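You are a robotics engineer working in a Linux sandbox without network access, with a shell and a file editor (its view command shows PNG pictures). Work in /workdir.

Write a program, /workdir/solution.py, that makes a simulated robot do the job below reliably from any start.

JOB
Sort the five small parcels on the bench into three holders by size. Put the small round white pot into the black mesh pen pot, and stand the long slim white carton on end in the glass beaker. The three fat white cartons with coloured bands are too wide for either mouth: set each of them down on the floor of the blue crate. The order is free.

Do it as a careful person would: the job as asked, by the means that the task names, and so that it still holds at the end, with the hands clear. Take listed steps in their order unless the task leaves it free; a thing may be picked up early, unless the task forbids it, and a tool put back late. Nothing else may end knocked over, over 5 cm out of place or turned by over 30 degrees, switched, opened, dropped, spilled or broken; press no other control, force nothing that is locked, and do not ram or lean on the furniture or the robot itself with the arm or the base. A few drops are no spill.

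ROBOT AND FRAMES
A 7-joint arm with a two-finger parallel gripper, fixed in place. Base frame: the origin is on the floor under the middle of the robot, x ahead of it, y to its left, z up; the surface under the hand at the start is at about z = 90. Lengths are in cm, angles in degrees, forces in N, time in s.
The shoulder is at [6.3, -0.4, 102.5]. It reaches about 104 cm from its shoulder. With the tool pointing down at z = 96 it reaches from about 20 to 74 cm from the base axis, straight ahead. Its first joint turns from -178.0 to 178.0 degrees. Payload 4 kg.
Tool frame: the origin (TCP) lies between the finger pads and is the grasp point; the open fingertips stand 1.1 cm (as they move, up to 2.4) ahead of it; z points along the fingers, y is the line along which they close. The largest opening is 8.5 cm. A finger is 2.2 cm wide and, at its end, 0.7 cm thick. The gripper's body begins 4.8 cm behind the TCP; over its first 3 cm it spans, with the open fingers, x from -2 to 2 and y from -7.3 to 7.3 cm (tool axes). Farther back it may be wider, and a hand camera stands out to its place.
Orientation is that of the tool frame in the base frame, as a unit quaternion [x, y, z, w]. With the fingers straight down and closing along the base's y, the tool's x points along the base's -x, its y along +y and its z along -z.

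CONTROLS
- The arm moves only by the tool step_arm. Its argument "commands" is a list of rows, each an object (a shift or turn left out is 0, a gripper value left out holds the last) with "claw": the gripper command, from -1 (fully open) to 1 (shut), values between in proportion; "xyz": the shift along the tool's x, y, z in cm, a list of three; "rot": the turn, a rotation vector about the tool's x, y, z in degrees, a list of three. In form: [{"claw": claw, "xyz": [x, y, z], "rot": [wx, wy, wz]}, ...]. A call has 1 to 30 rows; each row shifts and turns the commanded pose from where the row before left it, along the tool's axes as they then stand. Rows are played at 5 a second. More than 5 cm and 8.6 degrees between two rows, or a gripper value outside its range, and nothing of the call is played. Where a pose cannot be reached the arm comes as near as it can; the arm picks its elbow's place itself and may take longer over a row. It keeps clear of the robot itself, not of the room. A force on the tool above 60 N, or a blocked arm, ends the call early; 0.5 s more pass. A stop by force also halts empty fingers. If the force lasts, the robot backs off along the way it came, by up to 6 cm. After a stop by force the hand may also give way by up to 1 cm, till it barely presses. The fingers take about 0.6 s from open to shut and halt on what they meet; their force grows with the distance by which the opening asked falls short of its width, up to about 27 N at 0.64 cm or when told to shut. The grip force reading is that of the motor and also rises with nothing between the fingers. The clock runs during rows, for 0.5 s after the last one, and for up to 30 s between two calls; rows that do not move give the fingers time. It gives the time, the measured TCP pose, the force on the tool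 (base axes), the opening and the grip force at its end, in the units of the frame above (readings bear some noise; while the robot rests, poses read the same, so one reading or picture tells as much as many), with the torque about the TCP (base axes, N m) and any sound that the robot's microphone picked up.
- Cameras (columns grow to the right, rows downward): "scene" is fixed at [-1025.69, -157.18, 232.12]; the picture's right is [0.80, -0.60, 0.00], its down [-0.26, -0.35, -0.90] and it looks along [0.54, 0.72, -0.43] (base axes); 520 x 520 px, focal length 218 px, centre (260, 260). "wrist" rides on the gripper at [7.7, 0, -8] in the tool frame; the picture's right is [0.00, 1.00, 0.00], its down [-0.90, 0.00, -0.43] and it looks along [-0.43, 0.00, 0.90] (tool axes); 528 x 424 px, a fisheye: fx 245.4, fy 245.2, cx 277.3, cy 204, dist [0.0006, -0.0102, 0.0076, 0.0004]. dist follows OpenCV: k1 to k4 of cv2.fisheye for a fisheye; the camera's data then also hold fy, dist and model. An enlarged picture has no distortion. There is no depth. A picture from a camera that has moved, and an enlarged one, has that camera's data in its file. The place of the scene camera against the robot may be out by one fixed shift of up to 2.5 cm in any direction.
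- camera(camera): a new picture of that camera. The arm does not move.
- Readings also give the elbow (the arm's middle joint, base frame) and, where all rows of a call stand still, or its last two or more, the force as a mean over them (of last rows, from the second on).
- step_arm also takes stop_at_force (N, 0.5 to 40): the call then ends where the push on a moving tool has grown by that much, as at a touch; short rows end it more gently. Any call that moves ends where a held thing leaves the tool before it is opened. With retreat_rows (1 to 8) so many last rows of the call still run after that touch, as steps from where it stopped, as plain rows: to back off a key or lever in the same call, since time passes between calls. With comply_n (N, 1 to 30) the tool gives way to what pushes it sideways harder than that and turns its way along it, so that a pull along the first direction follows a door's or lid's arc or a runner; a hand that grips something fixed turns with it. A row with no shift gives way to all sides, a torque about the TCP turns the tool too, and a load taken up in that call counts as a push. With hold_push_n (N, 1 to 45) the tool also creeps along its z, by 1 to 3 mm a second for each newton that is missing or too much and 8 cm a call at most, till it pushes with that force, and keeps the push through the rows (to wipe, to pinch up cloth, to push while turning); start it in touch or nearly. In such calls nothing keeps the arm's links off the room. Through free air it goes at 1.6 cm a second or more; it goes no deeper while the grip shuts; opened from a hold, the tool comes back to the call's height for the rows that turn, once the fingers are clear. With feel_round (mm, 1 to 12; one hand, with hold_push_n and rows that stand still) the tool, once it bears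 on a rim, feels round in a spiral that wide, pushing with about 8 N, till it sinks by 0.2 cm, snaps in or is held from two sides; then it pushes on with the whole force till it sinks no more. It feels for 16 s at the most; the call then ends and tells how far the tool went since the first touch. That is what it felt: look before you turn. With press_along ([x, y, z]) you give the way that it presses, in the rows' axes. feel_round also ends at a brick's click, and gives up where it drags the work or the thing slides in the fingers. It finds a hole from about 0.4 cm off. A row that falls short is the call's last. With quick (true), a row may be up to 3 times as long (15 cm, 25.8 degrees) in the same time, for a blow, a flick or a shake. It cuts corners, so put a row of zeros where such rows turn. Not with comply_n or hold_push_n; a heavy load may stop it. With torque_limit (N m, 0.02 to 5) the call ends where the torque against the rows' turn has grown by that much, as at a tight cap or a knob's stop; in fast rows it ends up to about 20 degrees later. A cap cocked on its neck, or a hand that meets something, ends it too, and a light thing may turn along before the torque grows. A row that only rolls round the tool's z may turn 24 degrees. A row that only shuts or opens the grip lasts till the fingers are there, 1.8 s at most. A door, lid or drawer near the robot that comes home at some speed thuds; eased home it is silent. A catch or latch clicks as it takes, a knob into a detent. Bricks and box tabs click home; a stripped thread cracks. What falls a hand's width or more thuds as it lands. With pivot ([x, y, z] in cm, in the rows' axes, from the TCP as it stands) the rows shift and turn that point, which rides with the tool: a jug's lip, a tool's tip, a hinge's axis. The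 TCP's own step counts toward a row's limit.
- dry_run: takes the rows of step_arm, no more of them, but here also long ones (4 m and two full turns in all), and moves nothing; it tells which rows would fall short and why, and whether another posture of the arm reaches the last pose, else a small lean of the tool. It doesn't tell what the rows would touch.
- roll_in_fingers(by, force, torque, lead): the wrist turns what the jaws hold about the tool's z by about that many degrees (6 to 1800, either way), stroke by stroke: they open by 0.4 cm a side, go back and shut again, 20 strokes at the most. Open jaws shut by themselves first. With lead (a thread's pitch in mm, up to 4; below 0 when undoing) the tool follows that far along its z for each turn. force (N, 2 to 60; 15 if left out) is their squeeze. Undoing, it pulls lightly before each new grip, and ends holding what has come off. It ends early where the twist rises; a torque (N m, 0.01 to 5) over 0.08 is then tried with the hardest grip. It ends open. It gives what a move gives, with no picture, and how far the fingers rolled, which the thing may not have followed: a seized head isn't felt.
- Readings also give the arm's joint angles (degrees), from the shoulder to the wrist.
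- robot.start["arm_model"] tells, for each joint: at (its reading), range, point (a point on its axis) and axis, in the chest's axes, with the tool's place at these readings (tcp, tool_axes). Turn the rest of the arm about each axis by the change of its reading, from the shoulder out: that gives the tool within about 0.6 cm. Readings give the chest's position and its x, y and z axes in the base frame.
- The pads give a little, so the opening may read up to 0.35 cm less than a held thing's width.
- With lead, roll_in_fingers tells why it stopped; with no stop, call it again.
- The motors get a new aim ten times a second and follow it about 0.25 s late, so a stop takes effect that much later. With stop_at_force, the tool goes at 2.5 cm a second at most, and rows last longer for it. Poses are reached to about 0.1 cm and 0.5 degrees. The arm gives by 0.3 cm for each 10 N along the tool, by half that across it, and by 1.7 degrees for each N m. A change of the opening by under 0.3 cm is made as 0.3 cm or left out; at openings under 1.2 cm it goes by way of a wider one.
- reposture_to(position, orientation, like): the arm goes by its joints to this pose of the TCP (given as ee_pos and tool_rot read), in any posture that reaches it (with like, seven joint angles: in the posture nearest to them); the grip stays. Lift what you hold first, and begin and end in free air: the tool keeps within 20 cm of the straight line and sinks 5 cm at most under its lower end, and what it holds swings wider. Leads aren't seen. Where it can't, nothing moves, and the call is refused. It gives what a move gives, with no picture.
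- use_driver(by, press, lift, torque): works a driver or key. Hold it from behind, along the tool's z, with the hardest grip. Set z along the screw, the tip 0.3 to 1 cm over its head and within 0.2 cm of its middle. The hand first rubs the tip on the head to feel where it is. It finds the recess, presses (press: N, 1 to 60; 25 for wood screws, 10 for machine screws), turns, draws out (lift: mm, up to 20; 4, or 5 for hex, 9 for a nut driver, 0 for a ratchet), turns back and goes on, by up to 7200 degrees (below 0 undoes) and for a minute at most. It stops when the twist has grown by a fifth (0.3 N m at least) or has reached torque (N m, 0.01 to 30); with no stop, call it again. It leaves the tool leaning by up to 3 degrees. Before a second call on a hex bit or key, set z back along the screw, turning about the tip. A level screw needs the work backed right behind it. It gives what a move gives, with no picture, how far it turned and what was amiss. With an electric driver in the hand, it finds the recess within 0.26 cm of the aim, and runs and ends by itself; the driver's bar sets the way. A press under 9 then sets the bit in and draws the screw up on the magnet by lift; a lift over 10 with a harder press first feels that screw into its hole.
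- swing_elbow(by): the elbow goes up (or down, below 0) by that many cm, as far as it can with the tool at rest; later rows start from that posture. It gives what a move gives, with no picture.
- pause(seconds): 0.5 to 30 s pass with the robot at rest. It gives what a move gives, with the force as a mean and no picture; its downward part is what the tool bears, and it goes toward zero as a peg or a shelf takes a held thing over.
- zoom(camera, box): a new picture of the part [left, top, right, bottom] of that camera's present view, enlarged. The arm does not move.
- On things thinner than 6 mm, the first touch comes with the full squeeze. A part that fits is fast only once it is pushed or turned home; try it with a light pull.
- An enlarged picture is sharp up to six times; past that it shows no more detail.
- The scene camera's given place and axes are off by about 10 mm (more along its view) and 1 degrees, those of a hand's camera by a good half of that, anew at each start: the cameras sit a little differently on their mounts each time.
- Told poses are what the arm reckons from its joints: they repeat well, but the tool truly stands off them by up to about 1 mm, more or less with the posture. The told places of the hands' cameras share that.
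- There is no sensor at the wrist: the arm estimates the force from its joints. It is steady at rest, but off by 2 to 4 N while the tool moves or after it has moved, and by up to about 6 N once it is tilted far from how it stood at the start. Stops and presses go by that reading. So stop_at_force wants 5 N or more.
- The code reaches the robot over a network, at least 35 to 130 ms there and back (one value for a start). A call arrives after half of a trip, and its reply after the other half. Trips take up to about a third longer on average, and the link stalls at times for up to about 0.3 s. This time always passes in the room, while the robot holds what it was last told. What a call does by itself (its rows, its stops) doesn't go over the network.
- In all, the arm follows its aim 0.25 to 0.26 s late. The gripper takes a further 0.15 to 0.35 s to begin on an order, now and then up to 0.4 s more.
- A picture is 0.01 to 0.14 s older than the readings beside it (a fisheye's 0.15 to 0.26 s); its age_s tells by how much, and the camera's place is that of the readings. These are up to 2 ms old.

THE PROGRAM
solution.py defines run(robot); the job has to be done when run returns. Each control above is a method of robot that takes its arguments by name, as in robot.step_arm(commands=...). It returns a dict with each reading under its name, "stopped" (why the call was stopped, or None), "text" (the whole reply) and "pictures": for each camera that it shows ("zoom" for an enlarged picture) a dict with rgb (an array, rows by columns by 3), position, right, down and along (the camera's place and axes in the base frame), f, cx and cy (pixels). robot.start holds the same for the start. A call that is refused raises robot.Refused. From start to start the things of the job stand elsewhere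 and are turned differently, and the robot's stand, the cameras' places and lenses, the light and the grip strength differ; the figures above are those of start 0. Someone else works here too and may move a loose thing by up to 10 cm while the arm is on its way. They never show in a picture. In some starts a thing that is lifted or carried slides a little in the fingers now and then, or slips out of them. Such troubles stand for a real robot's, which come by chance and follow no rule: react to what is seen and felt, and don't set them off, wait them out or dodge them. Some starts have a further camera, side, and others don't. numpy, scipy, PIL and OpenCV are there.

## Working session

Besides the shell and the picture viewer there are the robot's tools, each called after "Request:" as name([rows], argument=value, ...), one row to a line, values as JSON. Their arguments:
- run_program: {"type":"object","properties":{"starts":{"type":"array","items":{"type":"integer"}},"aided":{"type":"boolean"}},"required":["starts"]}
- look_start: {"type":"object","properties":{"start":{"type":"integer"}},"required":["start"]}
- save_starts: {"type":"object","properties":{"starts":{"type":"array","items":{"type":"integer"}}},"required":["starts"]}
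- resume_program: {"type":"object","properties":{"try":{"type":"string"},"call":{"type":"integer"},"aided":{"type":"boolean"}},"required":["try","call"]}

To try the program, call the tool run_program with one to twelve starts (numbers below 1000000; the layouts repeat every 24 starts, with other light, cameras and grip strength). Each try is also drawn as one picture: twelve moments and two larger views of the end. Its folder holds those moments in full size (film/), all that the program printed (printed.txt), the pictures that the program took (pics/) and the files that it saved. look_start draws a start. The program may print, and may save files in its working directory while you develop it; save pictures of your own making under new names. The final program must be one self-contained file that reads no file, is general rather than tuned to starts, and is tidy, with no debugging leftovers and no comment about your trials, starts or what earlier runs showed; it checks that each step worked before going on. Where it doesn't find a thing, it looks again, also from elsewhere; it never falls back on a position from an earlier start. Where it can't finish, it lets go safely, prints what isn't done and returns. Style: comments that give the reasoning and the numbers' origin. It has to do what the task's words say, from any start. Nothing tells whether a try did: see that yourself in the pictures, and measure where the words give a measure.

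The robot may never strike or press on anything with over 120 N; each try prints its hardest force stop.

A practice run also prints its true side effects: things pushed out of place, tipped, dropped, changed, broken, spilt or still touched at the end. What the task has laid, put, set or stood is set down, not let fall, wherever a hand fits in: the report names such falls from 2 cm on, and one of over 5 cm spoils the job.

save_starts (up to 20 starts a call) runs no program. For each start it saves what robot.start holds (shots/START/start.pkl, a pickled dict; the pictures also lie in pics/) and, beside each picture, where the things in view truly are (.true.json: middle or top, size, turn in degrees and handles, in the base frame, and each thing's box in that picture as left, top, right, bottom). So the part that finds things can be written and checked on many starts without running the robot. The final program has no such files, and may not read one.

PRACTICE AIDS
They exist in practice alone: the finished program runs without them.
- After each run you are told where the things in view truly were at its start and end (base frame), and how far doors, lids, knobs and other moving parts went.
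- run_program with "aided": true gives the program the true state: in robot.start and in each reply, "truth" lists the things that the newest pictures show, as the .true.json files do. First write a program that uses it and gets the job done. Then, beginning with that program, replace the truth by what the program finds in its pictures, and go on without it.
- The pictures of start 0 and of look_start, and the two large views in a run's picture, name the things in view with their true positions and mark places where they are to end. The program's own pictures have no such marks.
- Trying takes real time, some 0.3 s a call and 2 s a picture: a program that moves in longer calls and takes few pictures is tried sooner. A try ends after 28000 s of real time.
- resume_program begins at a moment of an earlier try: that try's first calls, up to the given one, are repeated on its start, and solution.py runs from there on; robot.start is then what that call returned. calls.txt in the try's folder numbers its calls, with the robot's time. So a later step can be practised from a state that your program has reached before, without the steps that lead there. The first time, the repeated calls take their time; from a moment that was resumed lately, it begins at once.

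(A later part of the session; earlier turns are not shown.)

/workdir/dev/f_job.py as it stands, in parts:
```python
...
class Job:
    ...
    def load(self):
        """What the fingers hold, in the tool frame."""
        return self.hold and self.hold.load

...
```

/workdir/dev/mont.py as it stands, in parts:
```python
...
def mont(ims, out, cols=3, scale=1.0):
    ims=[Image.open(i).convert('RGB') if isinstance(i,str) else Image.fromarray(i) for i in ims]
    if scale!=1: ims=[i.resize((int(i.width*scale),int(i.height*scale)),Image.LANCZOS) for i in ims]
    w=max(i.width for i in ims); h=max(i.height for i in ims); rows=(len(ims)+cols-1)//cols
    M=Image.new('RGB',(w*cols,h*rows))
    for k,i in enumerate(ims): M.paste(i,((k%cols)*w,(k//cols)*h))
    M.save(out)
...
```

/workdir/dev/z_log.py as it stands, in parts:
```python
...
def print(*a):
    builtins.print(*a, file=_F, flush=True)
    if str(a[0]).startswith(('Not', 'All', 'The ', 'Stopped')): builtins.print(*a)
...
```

Request:
run_program(starts=[136,137,138,139,140,141,142,143,144,145,146,147])

```text
start 136: the program ran to its end; ended at 293 s after 180 calls; force stops 0; side effects: none; picture: runs/027_start136/film.png
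truly, at the start (base frame, cm): weighing pot middle [58.7, -10.4, 92.6], turned 58.0 degrees; pen pot middle [87.6, 17.5, 94.9], turned 52.0 degrees; tube cap box middle [53.7, -0.1, 92.0], turned -45.0 degrees; beaker middle [78.3, -9.2, 95.5], turned 13.0 degrees; sealing ring box middle [62.0, 22.9, 94.2], turned 4.0 degrees; incoming sample crate top [48.0, 54.1, 90.5], turned 0.0 degrees; lens tissue box middle [41.4, 20.3, 94.2], turned 151.0 degrees; syringe filter box middle [54.6, 10.6, 94.2], turned -157.0 degrees
truly, at the end (base frame, cm): weighing pot middle [87.6, 18.6, 93.0], turned 87.0 degrees; pen pot middle [87.6, 17.4, 94.9], turned 52.0 degrees; tube cap box middle [79.3, -9.3, 95.4], turned 90.0 degrees; beaker middle [78.3, -9.2, 95.5], turned 13.0 degrees; sealing ring box middle [42.7, 54.0, 94.7], turned 90.0 degrees; lens tissue box middle [42.4, 43.4, 94.7], turned -91.0 degrees; syringe filter box middle [54.6, 43.6, 94.7], turned -179.0 degrees
All five parcels are sorted.

start 137: the program ran to its end; ended at 318 s after 193 calls; force stops 0; side effects: none; picture: runs/027_start137/film.png
truly, at the start (base frame, cm): weighing pot middle [49.6, -1.7, 92.6], turned -180.0 degrees; pen pot middle [70.0, 5.9, 94.9], turned -23.0 degrees; tube cap box middle [64.2, -5.6, 92.0], turned 71.0 degrees; beaker middle [82.7, -19.0, 95.5], turned 94.0 degrees; sealing ring box middle [55.7, 12.3, 94.2], turned -73.0 degrees; incoming sample crate top [38.8, 40.0, 90.5], turned 0.0 degrees; lens tissue box middle [33.4, 11.3, 94.2], turned 117.0 degrees; syringe filter box middle [33.5, -2.4, 94.2], turned -166.0 degrees; incoming sample crate middle [38.8, 40.0, 93.5], turned -90.0 degrees
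truly, at the end (base frame, cm): weighing pot middle [70.1, 5.8, 93.0], turned -179.0 degrees; pen pot middle [70.0, 5.8, 94.9], turned -23.0 degrees; tube cap box middle [82.3, -19.1, 95.4], turned -102.0 degrees; beaker middle [82.7, -19.0, 95.5], turned 94.0 degrees; sealing ring box middle [33.5, 40.0, 94.7], turned 90.0 degrees; incoming sample crate top [38.8, 40.0, 90.5], turned 0.0 degrees; lens tissue box middle [33.5, 50.8, 94.7], turned -89.0 degrees; syringe filter box middle [45.2, 29.3, 94.7], turned 180.0 degrees
Trying again: the pot is not where it was.
All five parcels are sorted.

start 138: the program ran to its end; ended at 279 s after 174 calls; force stops 0; side effects: none; picture: runs/027_start138/film.png
truly, at the start (base frame, cm): weighing pot middle [63.2, 1.4, 92.6], turned -155.0 degrees; pen pot middle [82.5, 14.6, 94.9], turned 136.0 degrees; tube cap box middle [53.2, -21.5, 92.0], turned 47.0 degrees; beaker middle [74.6, -9.0, 95.5], turned 109.0 degrees; sealing ring box middle [53.7, 10.4, 94.2], turned 128.0 degrees; incoming sample crate top [51.9, 40.0, 90.5], turned 0.0 degrees; lens tissue box middle [39.4, 12.8, 94.2], turned 41.0 degrees; syringe filter box middle [44.5, -2.9, 94.2], turned -72.0 degrees
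truly, at the end (base frame, cm): weighing pot middle [81.9, 14.4, 93.0], turned -143.0 degrees; pen pot middle [82.5, 14.6, 94.9], turned 136.0 degrees; tube cap box middle [75.4, -8.8, 95.4], turned -90.0 degrees; beaker middle [74.6, -9.0, 95.5], turned 109.0 degrees; sealing ring box middle [46.5, 39.8, 94.7], turned -180.0 degrees; lens tissue box middle [46.3, 28.6, 94.7], turned 0.0 degrees; syringe filter box middle [58.0, 28.8, 94.7], turned 90.0 degrees
truly, parts that move: third bench unit top drawer slides from 0 (shut) to 380 (open) mm: 0 at the start, 0 to 0 on the way, 0 at the end
All five parcels are sorted.

start 139: the program ran to its end; ended at 837 s after 491 calls; force stops 0; side effects: none; picture: runs/027_start139/film.png
truly, at the start (base frame, cm): weighing pot middle [41.1, 2.9, 92.6], turned 13.0 degrees; pen pot middle [65.6, 1.2, 94.9], turned -6.0 degrees; tube cap box middle [41.4, -8.3, 92.0], turned 156.0 degrees; beaker middle [84.9, 2.6, 95.5], turned -59.0 degrees; sealing ring box middle [53.7, 17.2, 94.2], turned -97.0 degrees; incoming sample crate top [38.0, 49.7, 90.5], turned 0.0 degrees; lens tissue box middle [40.7, 11.5, 94.2], turned 2.0 degrees; syringe filter box middle [44.4, 21.7, 94.2], turned 100.0 degrees
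truly, at the end (base frame, cm): weighing pot middle [65.6, 1.2, 93.0], turned 10.0 degrees; pen pot middle [65.6, 1.2, 94.9], turned -6.0 degrees; tube cap box middle [85.5, 2.8, 95.4], turned 2.0 degrees; beaker middle [84.9, 2.6, 95.5], turned -58.0 degrees; sealing ring box middle [32.6, 39.2, 94.7], turned 90.0 degrees; incoming sample crate top [38.0, 49.7, 90.5], turned 0.0 degrees; lens tissue box middle [32.7, 50.0, 94.7], turned 90.0 degrees; syringe filter box middle [43.7, 61.1, 94.7], turned -1.0 degrees
Trying again: the second fat carton slipped out.
Trying again: the second fat carton slipped out.
Trying again: the second fat carton slipped out.
Trying again: the second fat carton slipped out.
Trying again: the second fat carton slipped out.
Trying again: the slim carton slipped out.
All five parcels are sorted.

start 140: the program ran to its end; ended at 293 s after 180 calls; force stops 0; side effects: none; picture: runs/027_start140/film.png
truly, at the start (base frame, cm): weighing pot middle [60.3, 0.3, 92.6], turned 115.0 degrees; pen pot middle [69.8, 11.8, 94.9], turned 66.0 degrees; tube cap box middle [64.8, -16.2, 92.0], turned 15.0 degrees; beaker middle [83.3, -12.7, 95.5], turned 2.0 degrees; sealing ring box middle [47.1, 17.1, 94.2], turned -99.0 degrees; incoming sample crate top [48.0, 41.7, 90.5], turned 0.0 degrees; lens tissue box middle [33.7, 14.7, 94.2], turned 89.0 degrees; syringe filter box middle [49.8, 3.6, 94.2], turned -89.0 degrees; incoming sample crate middle [48.0, 41.7, 93.5], turned -90.0 degrees
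truly, at the end (base frame, cm): weighing pot middle [70.4, 12.0, 93.0], turned 127.0 degrees; pen pot middle [69.8, 11.9, 94.9], turned 66.0 degrees; tube cap box middle [83.9, -12.9, 95.4], turned -97.0 degrees; beaker middle [83.3, -12.7, 95.5], turned 2.0 degrees; sealing ring box middle [53.8, 30.9, 94.7], turned 180.0 degrees; incoming sample crate top [48.0, 41.7, 90.5], turned 0.0 degrees; lens tissue box middle [42.4, 30.8, 94.7], turned 0.0 degrees; syringe filter box middle [42.2, 41.8, 94.7], turned -90.0 degrees
All five parcels are sorted.

start 141: the program ran to its end; ended at 290 s after 178 calls; force stops 0; side effects: none; picture: runs/027_start141/film.png
truly, at the start (base frame, cm): weighing pot middle [55.3, -5.4, 92.6], turned -27.0 degrees; pen pot middle [83.5, 10.7, 94.9], turned -129.0 degrees; tube cap box middle [39.8, 0.3, 92.0], turned 128.0 degrees; beaker middle [83.4, -3.2, 95.5], turned -48.0 degrees; lab stand middle [-1024.3, 19.0, 115.0], turned -31.0 degrees; sealing ring box middle [49.9, 15.0, 94.2], turned -120.0 degrees; incoming sample crate top [46.6, 40.0, 90.5], turned 0.0 degrees; lens tissue box middle [32.1, 11.4, 94.2], turned -103.0 degrees; syringe filter box middle [45.3, -12.6, 94.2], turned 100.0 degrees
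truly, at the end (base frame, cm): weighing pot middle [82.9, 10.3, 93.0], turned -18.0 degrees; pen pot middle [83.5, 10.6, 94.9], turned -128.0 degrees; tube cap box middle [83.9, -3.2, 95.4], turned 92.0 degrees; beaker middle [83.4, -3.2, 95.5], turned -48.0 degrees; lab stand middle [-1024.3, 19.0, 115.0], turned -31.0 degrees; sealing ring box middle [41.1, 51.1, 94.7], turned -91.0 degrees; lens tissue box middle [40.8, 29.1, 94.7], turned 179.0 degrees; syringe filter box middle [40.9, 40.0, 94.7], turned -89.0 degrees
All five parcels are sorted.

start 142: the program ran to its end; ended at 401 s after 250 calls; force stops 0; side effects: none; picture: runs/027_start142/film.png
truly, at the start (base frame, cm): weighing pot middle [60.4, 15.9, 92.6], turned 169.0 degrees; pen pot middle [87.5, 6.0, 94.9], turned -117.0 degrees; tube cap box middle [45.5, -14.3, 92.0], turned -5.0 degrees; beaker middle [61.5, -17.4, 95.5], turned 74.0 degrees; sealing ring box middle [52.7, 26.2, 94.2], turned -177.0 degrees; incoming sample crate top [48.0, 54.1, 90.5], turned 0.0 degrees; lens tissue box middle [33.1, 19.3, 94.2], turned -3.0 degrees; syringe filter box middle [37.2, 9.5, 94.2], turned 113.0 degrees
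truly, at the end (base frame, cm): weighing pot middle [88.1, 5.9, 93.0], turned -162.0 degrees; pen pot middle [86.9, 6.0, 94.9], turned -116.0 degrees; tube cap box middle [61.6, -17.9, 95.4], turned 81.0 degrees; beaker middle [61.5, -17.4, 95.5], turned 74.0 degrees; sealing ring box middle [42.3, 43.7, 94.7], turned -90.0 degrees; incoming sample crate top [48.0, 54.1, 90.5], turned 0.0 degrees; lens tissue box middle [42.2, 54.6, 94.7], turned 89.0 degrees; syringe filter box middle [53.7, 44.0, 94.7], turned -180.0 degrees
Trying again: the pot slipped out.
Trying again: the pot slipped out.
All five parcels are sorted.

start 143: the program ran to its end; ended at 289 s after 180 calls; force stops 0; side effects: none; picture: runs/027_start143/film.png
truly, at the start (base frame, cm): weighing pot middle [90.5, 16.1, 92.6], turned -134.0 degrees; pen pot middle [73.7, 21.0, 94.9], turned 150.0 degrees; tube cap box middle [58.2, -7.3, 92.0], turned -152.0 degrees; beaker middle [85.2, -10.4, 95.5], turned -109.0 degrees; sealing ring box middle [55.1, 27.7, 94.2], turned -113.0 degrees; incoming sample crate top [53.0, 60.5, 90.5], turned 0.0 degrees; lens tissue box middle [44.5, 27.4, 94.2], turned -151.0 degrees; syringe filter box middle [38.5, 15.7, 94.2], turned 133.0 degrees
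truly, at the end (base frame, cm): weighing pot middle [74.2, 21.3, 93.0], turned -132.0 degrees; pen pot middle [73.6, 20.8, 94.9], turned 150.0 degrees; tube cap box middle [85.4, -10.2, 95.4], turned 77.0 degrees; beaker middle [85.2, -10.4, 95.5], turned -109.0 degrees; sealing ring box middle [47.3, 60.3, 94.7], turned -90.0 degrees; incoming sample crate top [53.0, 60.5, 90.5], turned 0.0 degrees; lens tissue box middle [47.1, 49.7, 94.7], turned -89.0 degrees; syringe filter box middle [58.9, 49.3, 94.7], turned -180.0 degrees
All five parcels are sorted.

start 144: the program ran to its end; ended at 310 s after 193 calls; force stops 0; side effects: none; picture: runs/027_start144/film.png
truly, at the start (base frame, cm): weighing pot middle [65.0, -3.0, 92.6], turned -158.0 degrees; pen pot middle [86.1, 10.0, 94.9], turned 65.0 degrees; tube cap box middle [64.6, -26.4, 92.0], turned 175.0 degrees; beaker middle [87.6, -16.5, 95.5], turned 99.0 degrees; sealing ring box middle [43.3, 6.7, 94.2], turned -128.0 degrees; incoming sample crate top [38.0, 47.0, 90.5], turned 0.0 degrees; lens tissue box middle [31.5, 20.2, 94.2], turned -127.0 degrees; syringe filter box middle [26.0, -10.1, 94.2], turned 150.0 degrees; incoming sample crate middle [38.0, 47.0, 93.5], turned -90.0 degrees; spare detector middle [76.9, 40.0, 105.0], turned -90.0 degrees
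truly, at the end (base frame, cm): weighing pot middle [86.6, 10.0, 93.0], turned -145.0 degrees; pen pot middle [86.1, 9.9, 94.9], turned 65.0 degrees; tube cap box middle [88.5, -16.5, 95.4], turned 81.0 degrees; beaker middle [87.6, -16.5, 95.5], turned 99.0 degrees; sealing ring box middle [32.4, 36.4, 94.7], turned -89.0 degrees; incoming sample crate top [38.0, 47.0, 90.5], turned 0.0 degrees; lens tissue box middle [32.0, 47.3, 94.7], turned -88.0 degrees; syringe filter box middle [43.8, 47.0, 94.7], turned -90.0 degrees
Trying again: the third fat carton is not where it was.
All five parcels are sorted.

start 145: the program ran to its end; ended at 302 s after 182 calls; force stops 0; side effects: none; picture: runs/027_start145/film.png
truly, at the start (base frame, cm): weighing pot middle [78.4, -16.1, 92.6], turned 179.0 degrees; pen pot middle [77.7, 15.3, 94.9], turned -132.0 degrees; tube cap box middle [39.3, 0.9, 92.0], turned -87.0 degrees; beaker middle [50.0, -14.8, 95.5], turned -58.0 degrees; sealing ring box middle [50.9, 13.9, 94.2], turned 62.0 degrees; incoming sample crate top [43.5, 40.0, 90.5], turned 0.0 degrees; lens tissue box middle [36.6, 12.5, 94.2], turned -93.0 degrees; syringe filter box middle [38.0, -16.4, 94.2], turned 31.0 degrees
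truly, at the end (base frame, cm): weighing pot middle [77.9, 15.4, 93.0], turned -157.0 degrees; pen pot middle [77.6, 15.4, 94.9], turned -132.0 degrees; tube cap box middle [50.2, -14.8, 95.4], turned -11.0 degrees; beaker middle [50.0, -14.8, 95.5], turned -58.0 degrees; sealing ring box middle [37.5, 50.8, 94.7], turned 90.0 degrees; incoming sample crate top [43.5, 40.0, 90.5], turned 0.0 degrees; lens tissue box middle [49.3, 29.6, 94.7], turned -180.0 degrees; syringe filter box middle [37.7, 40.3, 94.7], turned 91.0 degrees
All five parcels are sorted.

start 146: the program ran to its end; ended at 292 s after 176 calls; force stops 0; side effects: none; picture: runs/027_start146/film.png
truly, at the start (base frame, cm): weighing pot middle [52.0, -5.7, 92.6], turned -171.0 degrees; pen pot middle [67.3, 23.2, 94.9], turned -101.0 degrees; tube cap box middle [36.6, -14.9, 92.0], turned -38.0 degrees; beaker middle [71.7, 8.5, 95.5], turned 20.0 degrees; sealing ring box middle [39.8, 33.1, 94.2], turned -138.0 degrees; incoming sample crate top [43.0, 59.8, 90.5], turned 0.0 degrees; lens tissue box middle [47.8, 21.2, 94.2], turned -158.0 degrees; syringe filter box middle [39.0, 8.5, 94.2], turned 6.0 degrees
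truly, at the end (base frame, cm): weighing pot middle [66.8, 22.9, 93.0], turned -160.0 degrees; pen pot middle [67.7, 23.4, 94.9], turned -102.0 degrees; tube cap box middle [71.7, 8.5, 95.4], turned -79.0 degrees; beaker middle [71.7, 8.5, 95.5], turned 19.0 degrees; sealing ring box middle [36.7, 49.8, 94.7], turned -90.0 degrees; incoming sample crate top [43.0, 59.8, 90.5], turned 0.0 degrees; lens tissue box middle [36.7, 60.7, 94.7], turned -90.0 degrees; syringe filter box middle [48.5, 49.5, 94.7], turned 90.0 degrees
All five parcels are sorted.

start 147: the program ran to its end; ended at 308 s after 193 calls; force stops 0; side effects: none; picture: runs/027_start147/film.png
truly, at the start (base frame, cm): weighing pot middle [49.1, 9.3, 92.6], turned -84.0 degrees; pen pot middle [61.6, 26.9, 94.9], turned 27.0 degrees; tube cap box middle [34.8, -15.6, 92.0], turned -65.0 degrees; beaker middle [63.2, 7.8, 95.5], turned 30.0 degrees; sealing ring box middle [44.3, 20.9, 94.2], turned -65.0 degrees; incoming sample crate top [40.4, 45.0, 90.5], turned 0.0 degrees; lens tissue box middle [33.5, 16.0, 94.2], turned 72.0 degrees; syringe filter box middle [46.9, -1.0, 94.2], turned 25.0 degrees
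truly, at the end (base frame, cm): weighing pot middle [62.7, 27.3, 93.0], turned -159.0 degrees; pen pot middle [61.6, 26.9, 94.9], turned 27.0 degrees; tube cap box middle [63.5, 7.0, 95.4], turned -166.0 degrees; beaker middle [63.2, 7.8, 95.5], turned 30.0 degrees; sealing ring box middle [34.1, 44.9, 94.7], turned -90.0 degrees; incoming sample crate top [40.4, 45.0, 90.5], turned 0.0 degrees; lens tissue box middle [34.1, 34.2, 94.7], turned 90.0 degrees; syringe filter box middle [45.9, 44.7, 94.7], turned 89.0 degrees
Trying again: the first fat carton is not where it was.
All five parcels are sorted.
```

View /workdir/runs/027_start139/film.png

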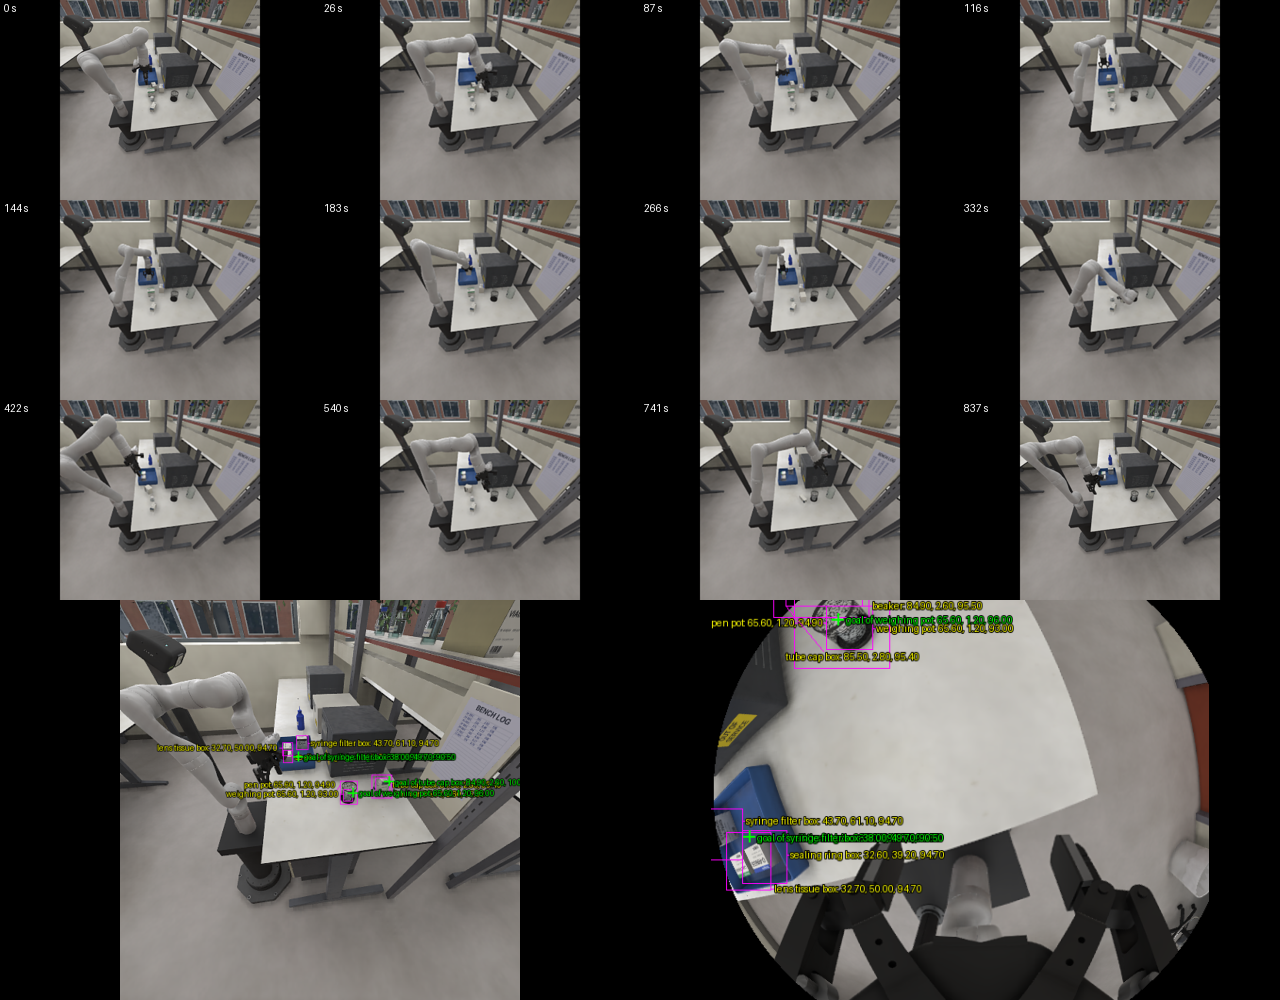

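```bash
cd /workdir; ls runs/027_start139; ls runs/027_start139/pics | wc -l; sed -n '1,5p' runs/027_start139/calls.txt; cat dev/t_cup.py | head -20; cat dev/mont.py
```

```text
calls.txt
film
film.png
pics
printed.txt
solution.py
268
1 1.0 s pause
2 1.1 s camera
3 6.0 s reposture_to
4 6.8 s step_arm
5 7.8 s pause
# the in-cup check on all logged views from over a cup (aided logs: with truth)
exec(open('/workdir/dev/t_job.py').read())
import json
def pics(r):
    s=pickle.load(open(f"/workdir/shots/{int(r.split('start')[1])%24}/start.pkl",'rb'))
    told=told_lens(s['pictures']['wrist'],(Rotation.from_quat(s['tool_rot']).as_matrix(),np.array(s['ee_pos'])))
    out=[]
    for f in sorted(glob.glob(f'/workdir/runs/{r}/pics/*wrist.json'))[1:]:
        d=json.load(open(f)); d['rgb']=cv2.imread(f[:-4]+'png')[...,::-1].copy()
        out.append(View(d,compose(told_lens(d,(np.eye(3),np.zeros(3))),inverse(told)),8.5,told)); out[-1].n=f[-14:-11]
    lens=calibrate(out[:8],told)[0]
    for v in out: v.remount(lens)
    return out
if __name__=='__main__':
    ims=[]
    for r,b in (('023_start134',(85.7,-13.6)),('023_start132',(74.4,-11.7))):
        V=pics(r)
        for v in V[35:]:
            if np.linalg.norm(v.eye[:2]-b)<7 and 116<v.eye[2]<119.5:
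                st=resting('s',SLIM,(90,0,0),90.5); st=st.at((st.pose[0],st.place+[*b,0])); f=refine(st,[v],reach=1.5,swing=46)
import sys, numpy as np
from PIL import Image
def mont(ims, out, cols=3, scale=1.0):
    ims=[Image.open(i).convert('RGB') if isinstance(i,str) else Image.fromarray(i) for i in ims]
    if scale!=1: ims=[i.resize((int(i.width*scale),int(i.height*scale)),Image.LANCZOS) for i in ims]
    w=max(i.width for i in ims); h=max(i.height for i in ims); rows=(len(ims)+cols-1)//cols
    M=Image.new('RGB',(w*cols,h*rows))
    for k,i in enumerate(ims): M.paste(i,((k%cols)*w,(k//cols)*h))
    M.save(out)
if __name__=='__main__':
    mont(sys.argv[4:],sys.argv[1],int(sys.argv[2]),float(sys.argv[3]))
```

```bash
cd /workdir; cat runs/027_start139/printed.txt; python3 - <<'E'
import glob,json,sys
sys.path.insert(0,'dev')
from mont import mont
import cv2
fs=sorted(glob.glob('runs/027_start139/pics/*wrist.png'))
print(len(fs))
ims=[]
for k,f in enumerate(fs[14:74]):
    im=cv2.imread(f)[...,::-1].copy(); d=json.load(open(f[:-3]+'json'))
    cv2.putText(im,f"{k+14} "+' '.join(f'{x:.0f}' for x in d['position']),(10,45),0,1.5,(255,255,0),3); ims.append(im)
mont(ims,'/tmp/m139.png',10,.37)
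E
```

```text
Trying again: the second fat carton slipped out.
Trying again: the second fat carton slipped out.
Trying again: the second fat carton slipped out.
Trying again: the second fat carton slipped out.
Trying again: the second fat carton slipped out.
Trying again: the slim carton slipped out.
All five parcels are sorted.
133
```

View /tmp/m139.png

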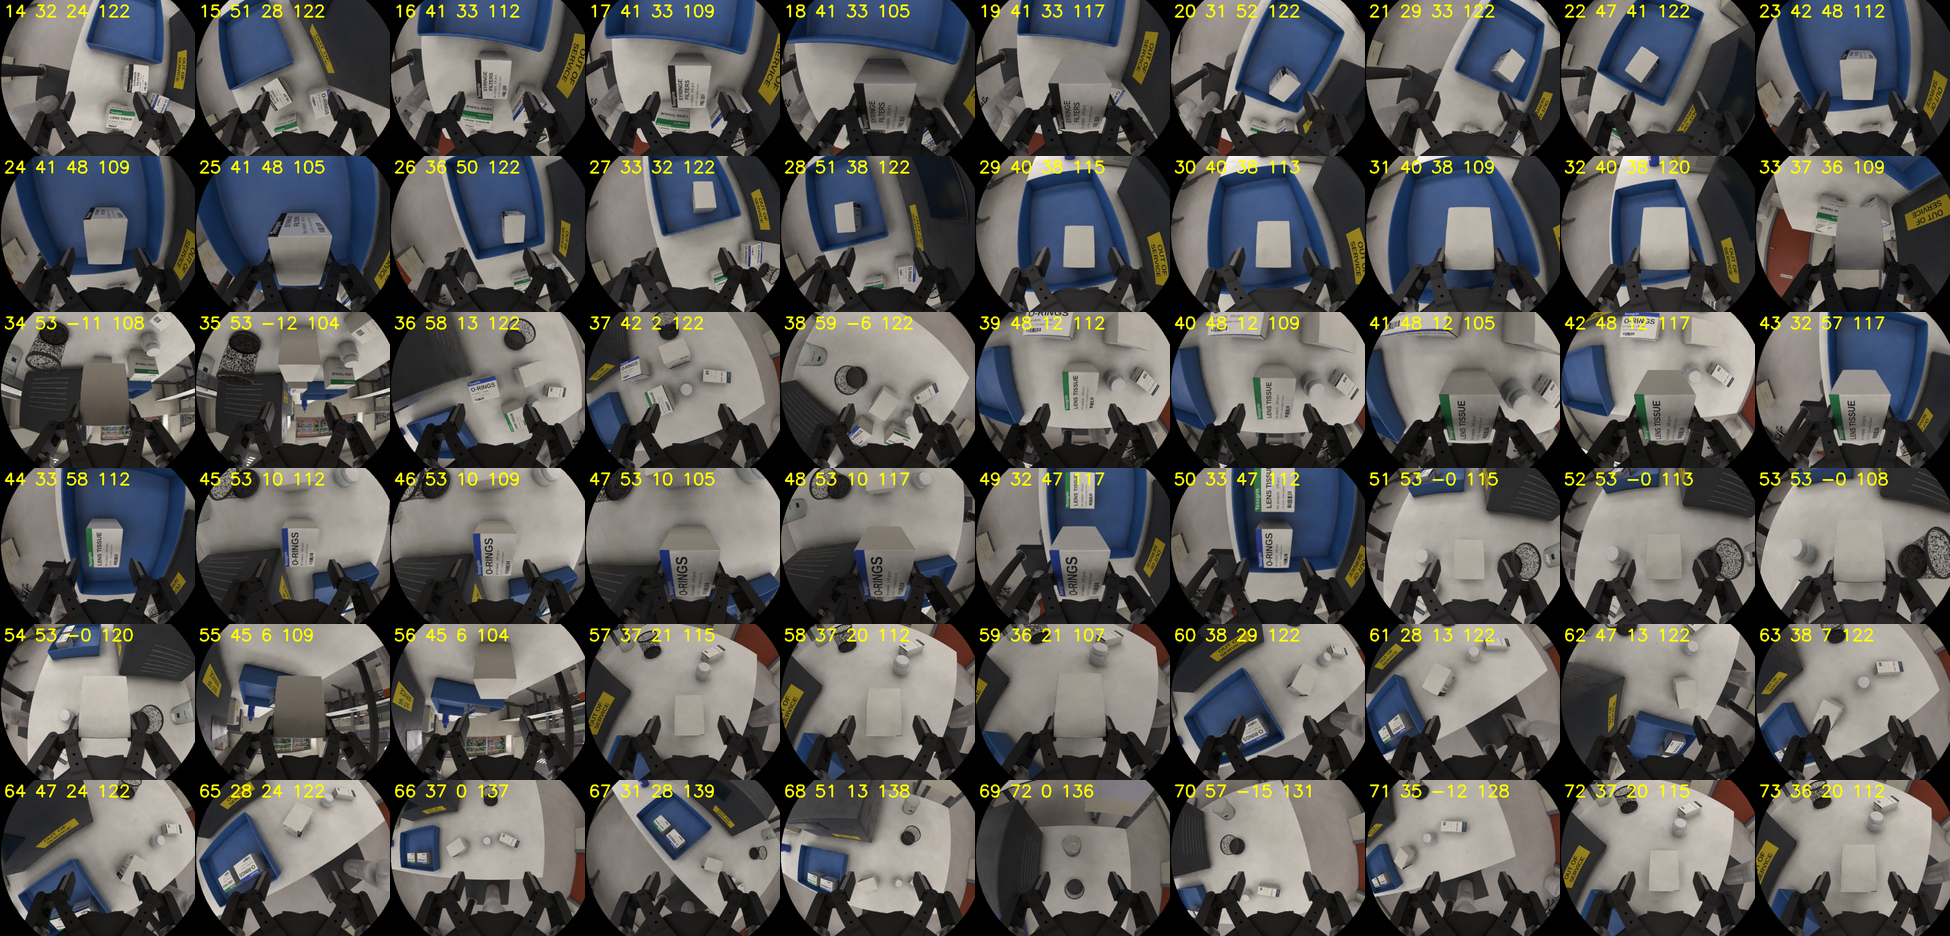

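```bash
cd /workdir; python3 - <<'E'
import glob,json,sys
sys.path.insert(0,'dev')
from mont import mont
import cv2
ims=[]
for s in range(136,148):
    fs=sorted(glob.glob(f'runs/027_start{s}/pics/*wrist.png'))
    for f in (fs[-5],fs[-3]):
        im=cv2.imread(f)[...,::-1].copy()[:340,50:480].copy()
        cv2.putText(im,str(s),(10,35),0,1.1,(255,255,0),2); ims.append(im)
mont(ims,'/tmp/mend.png',6,.75)
E
```

```text
(no output)
```

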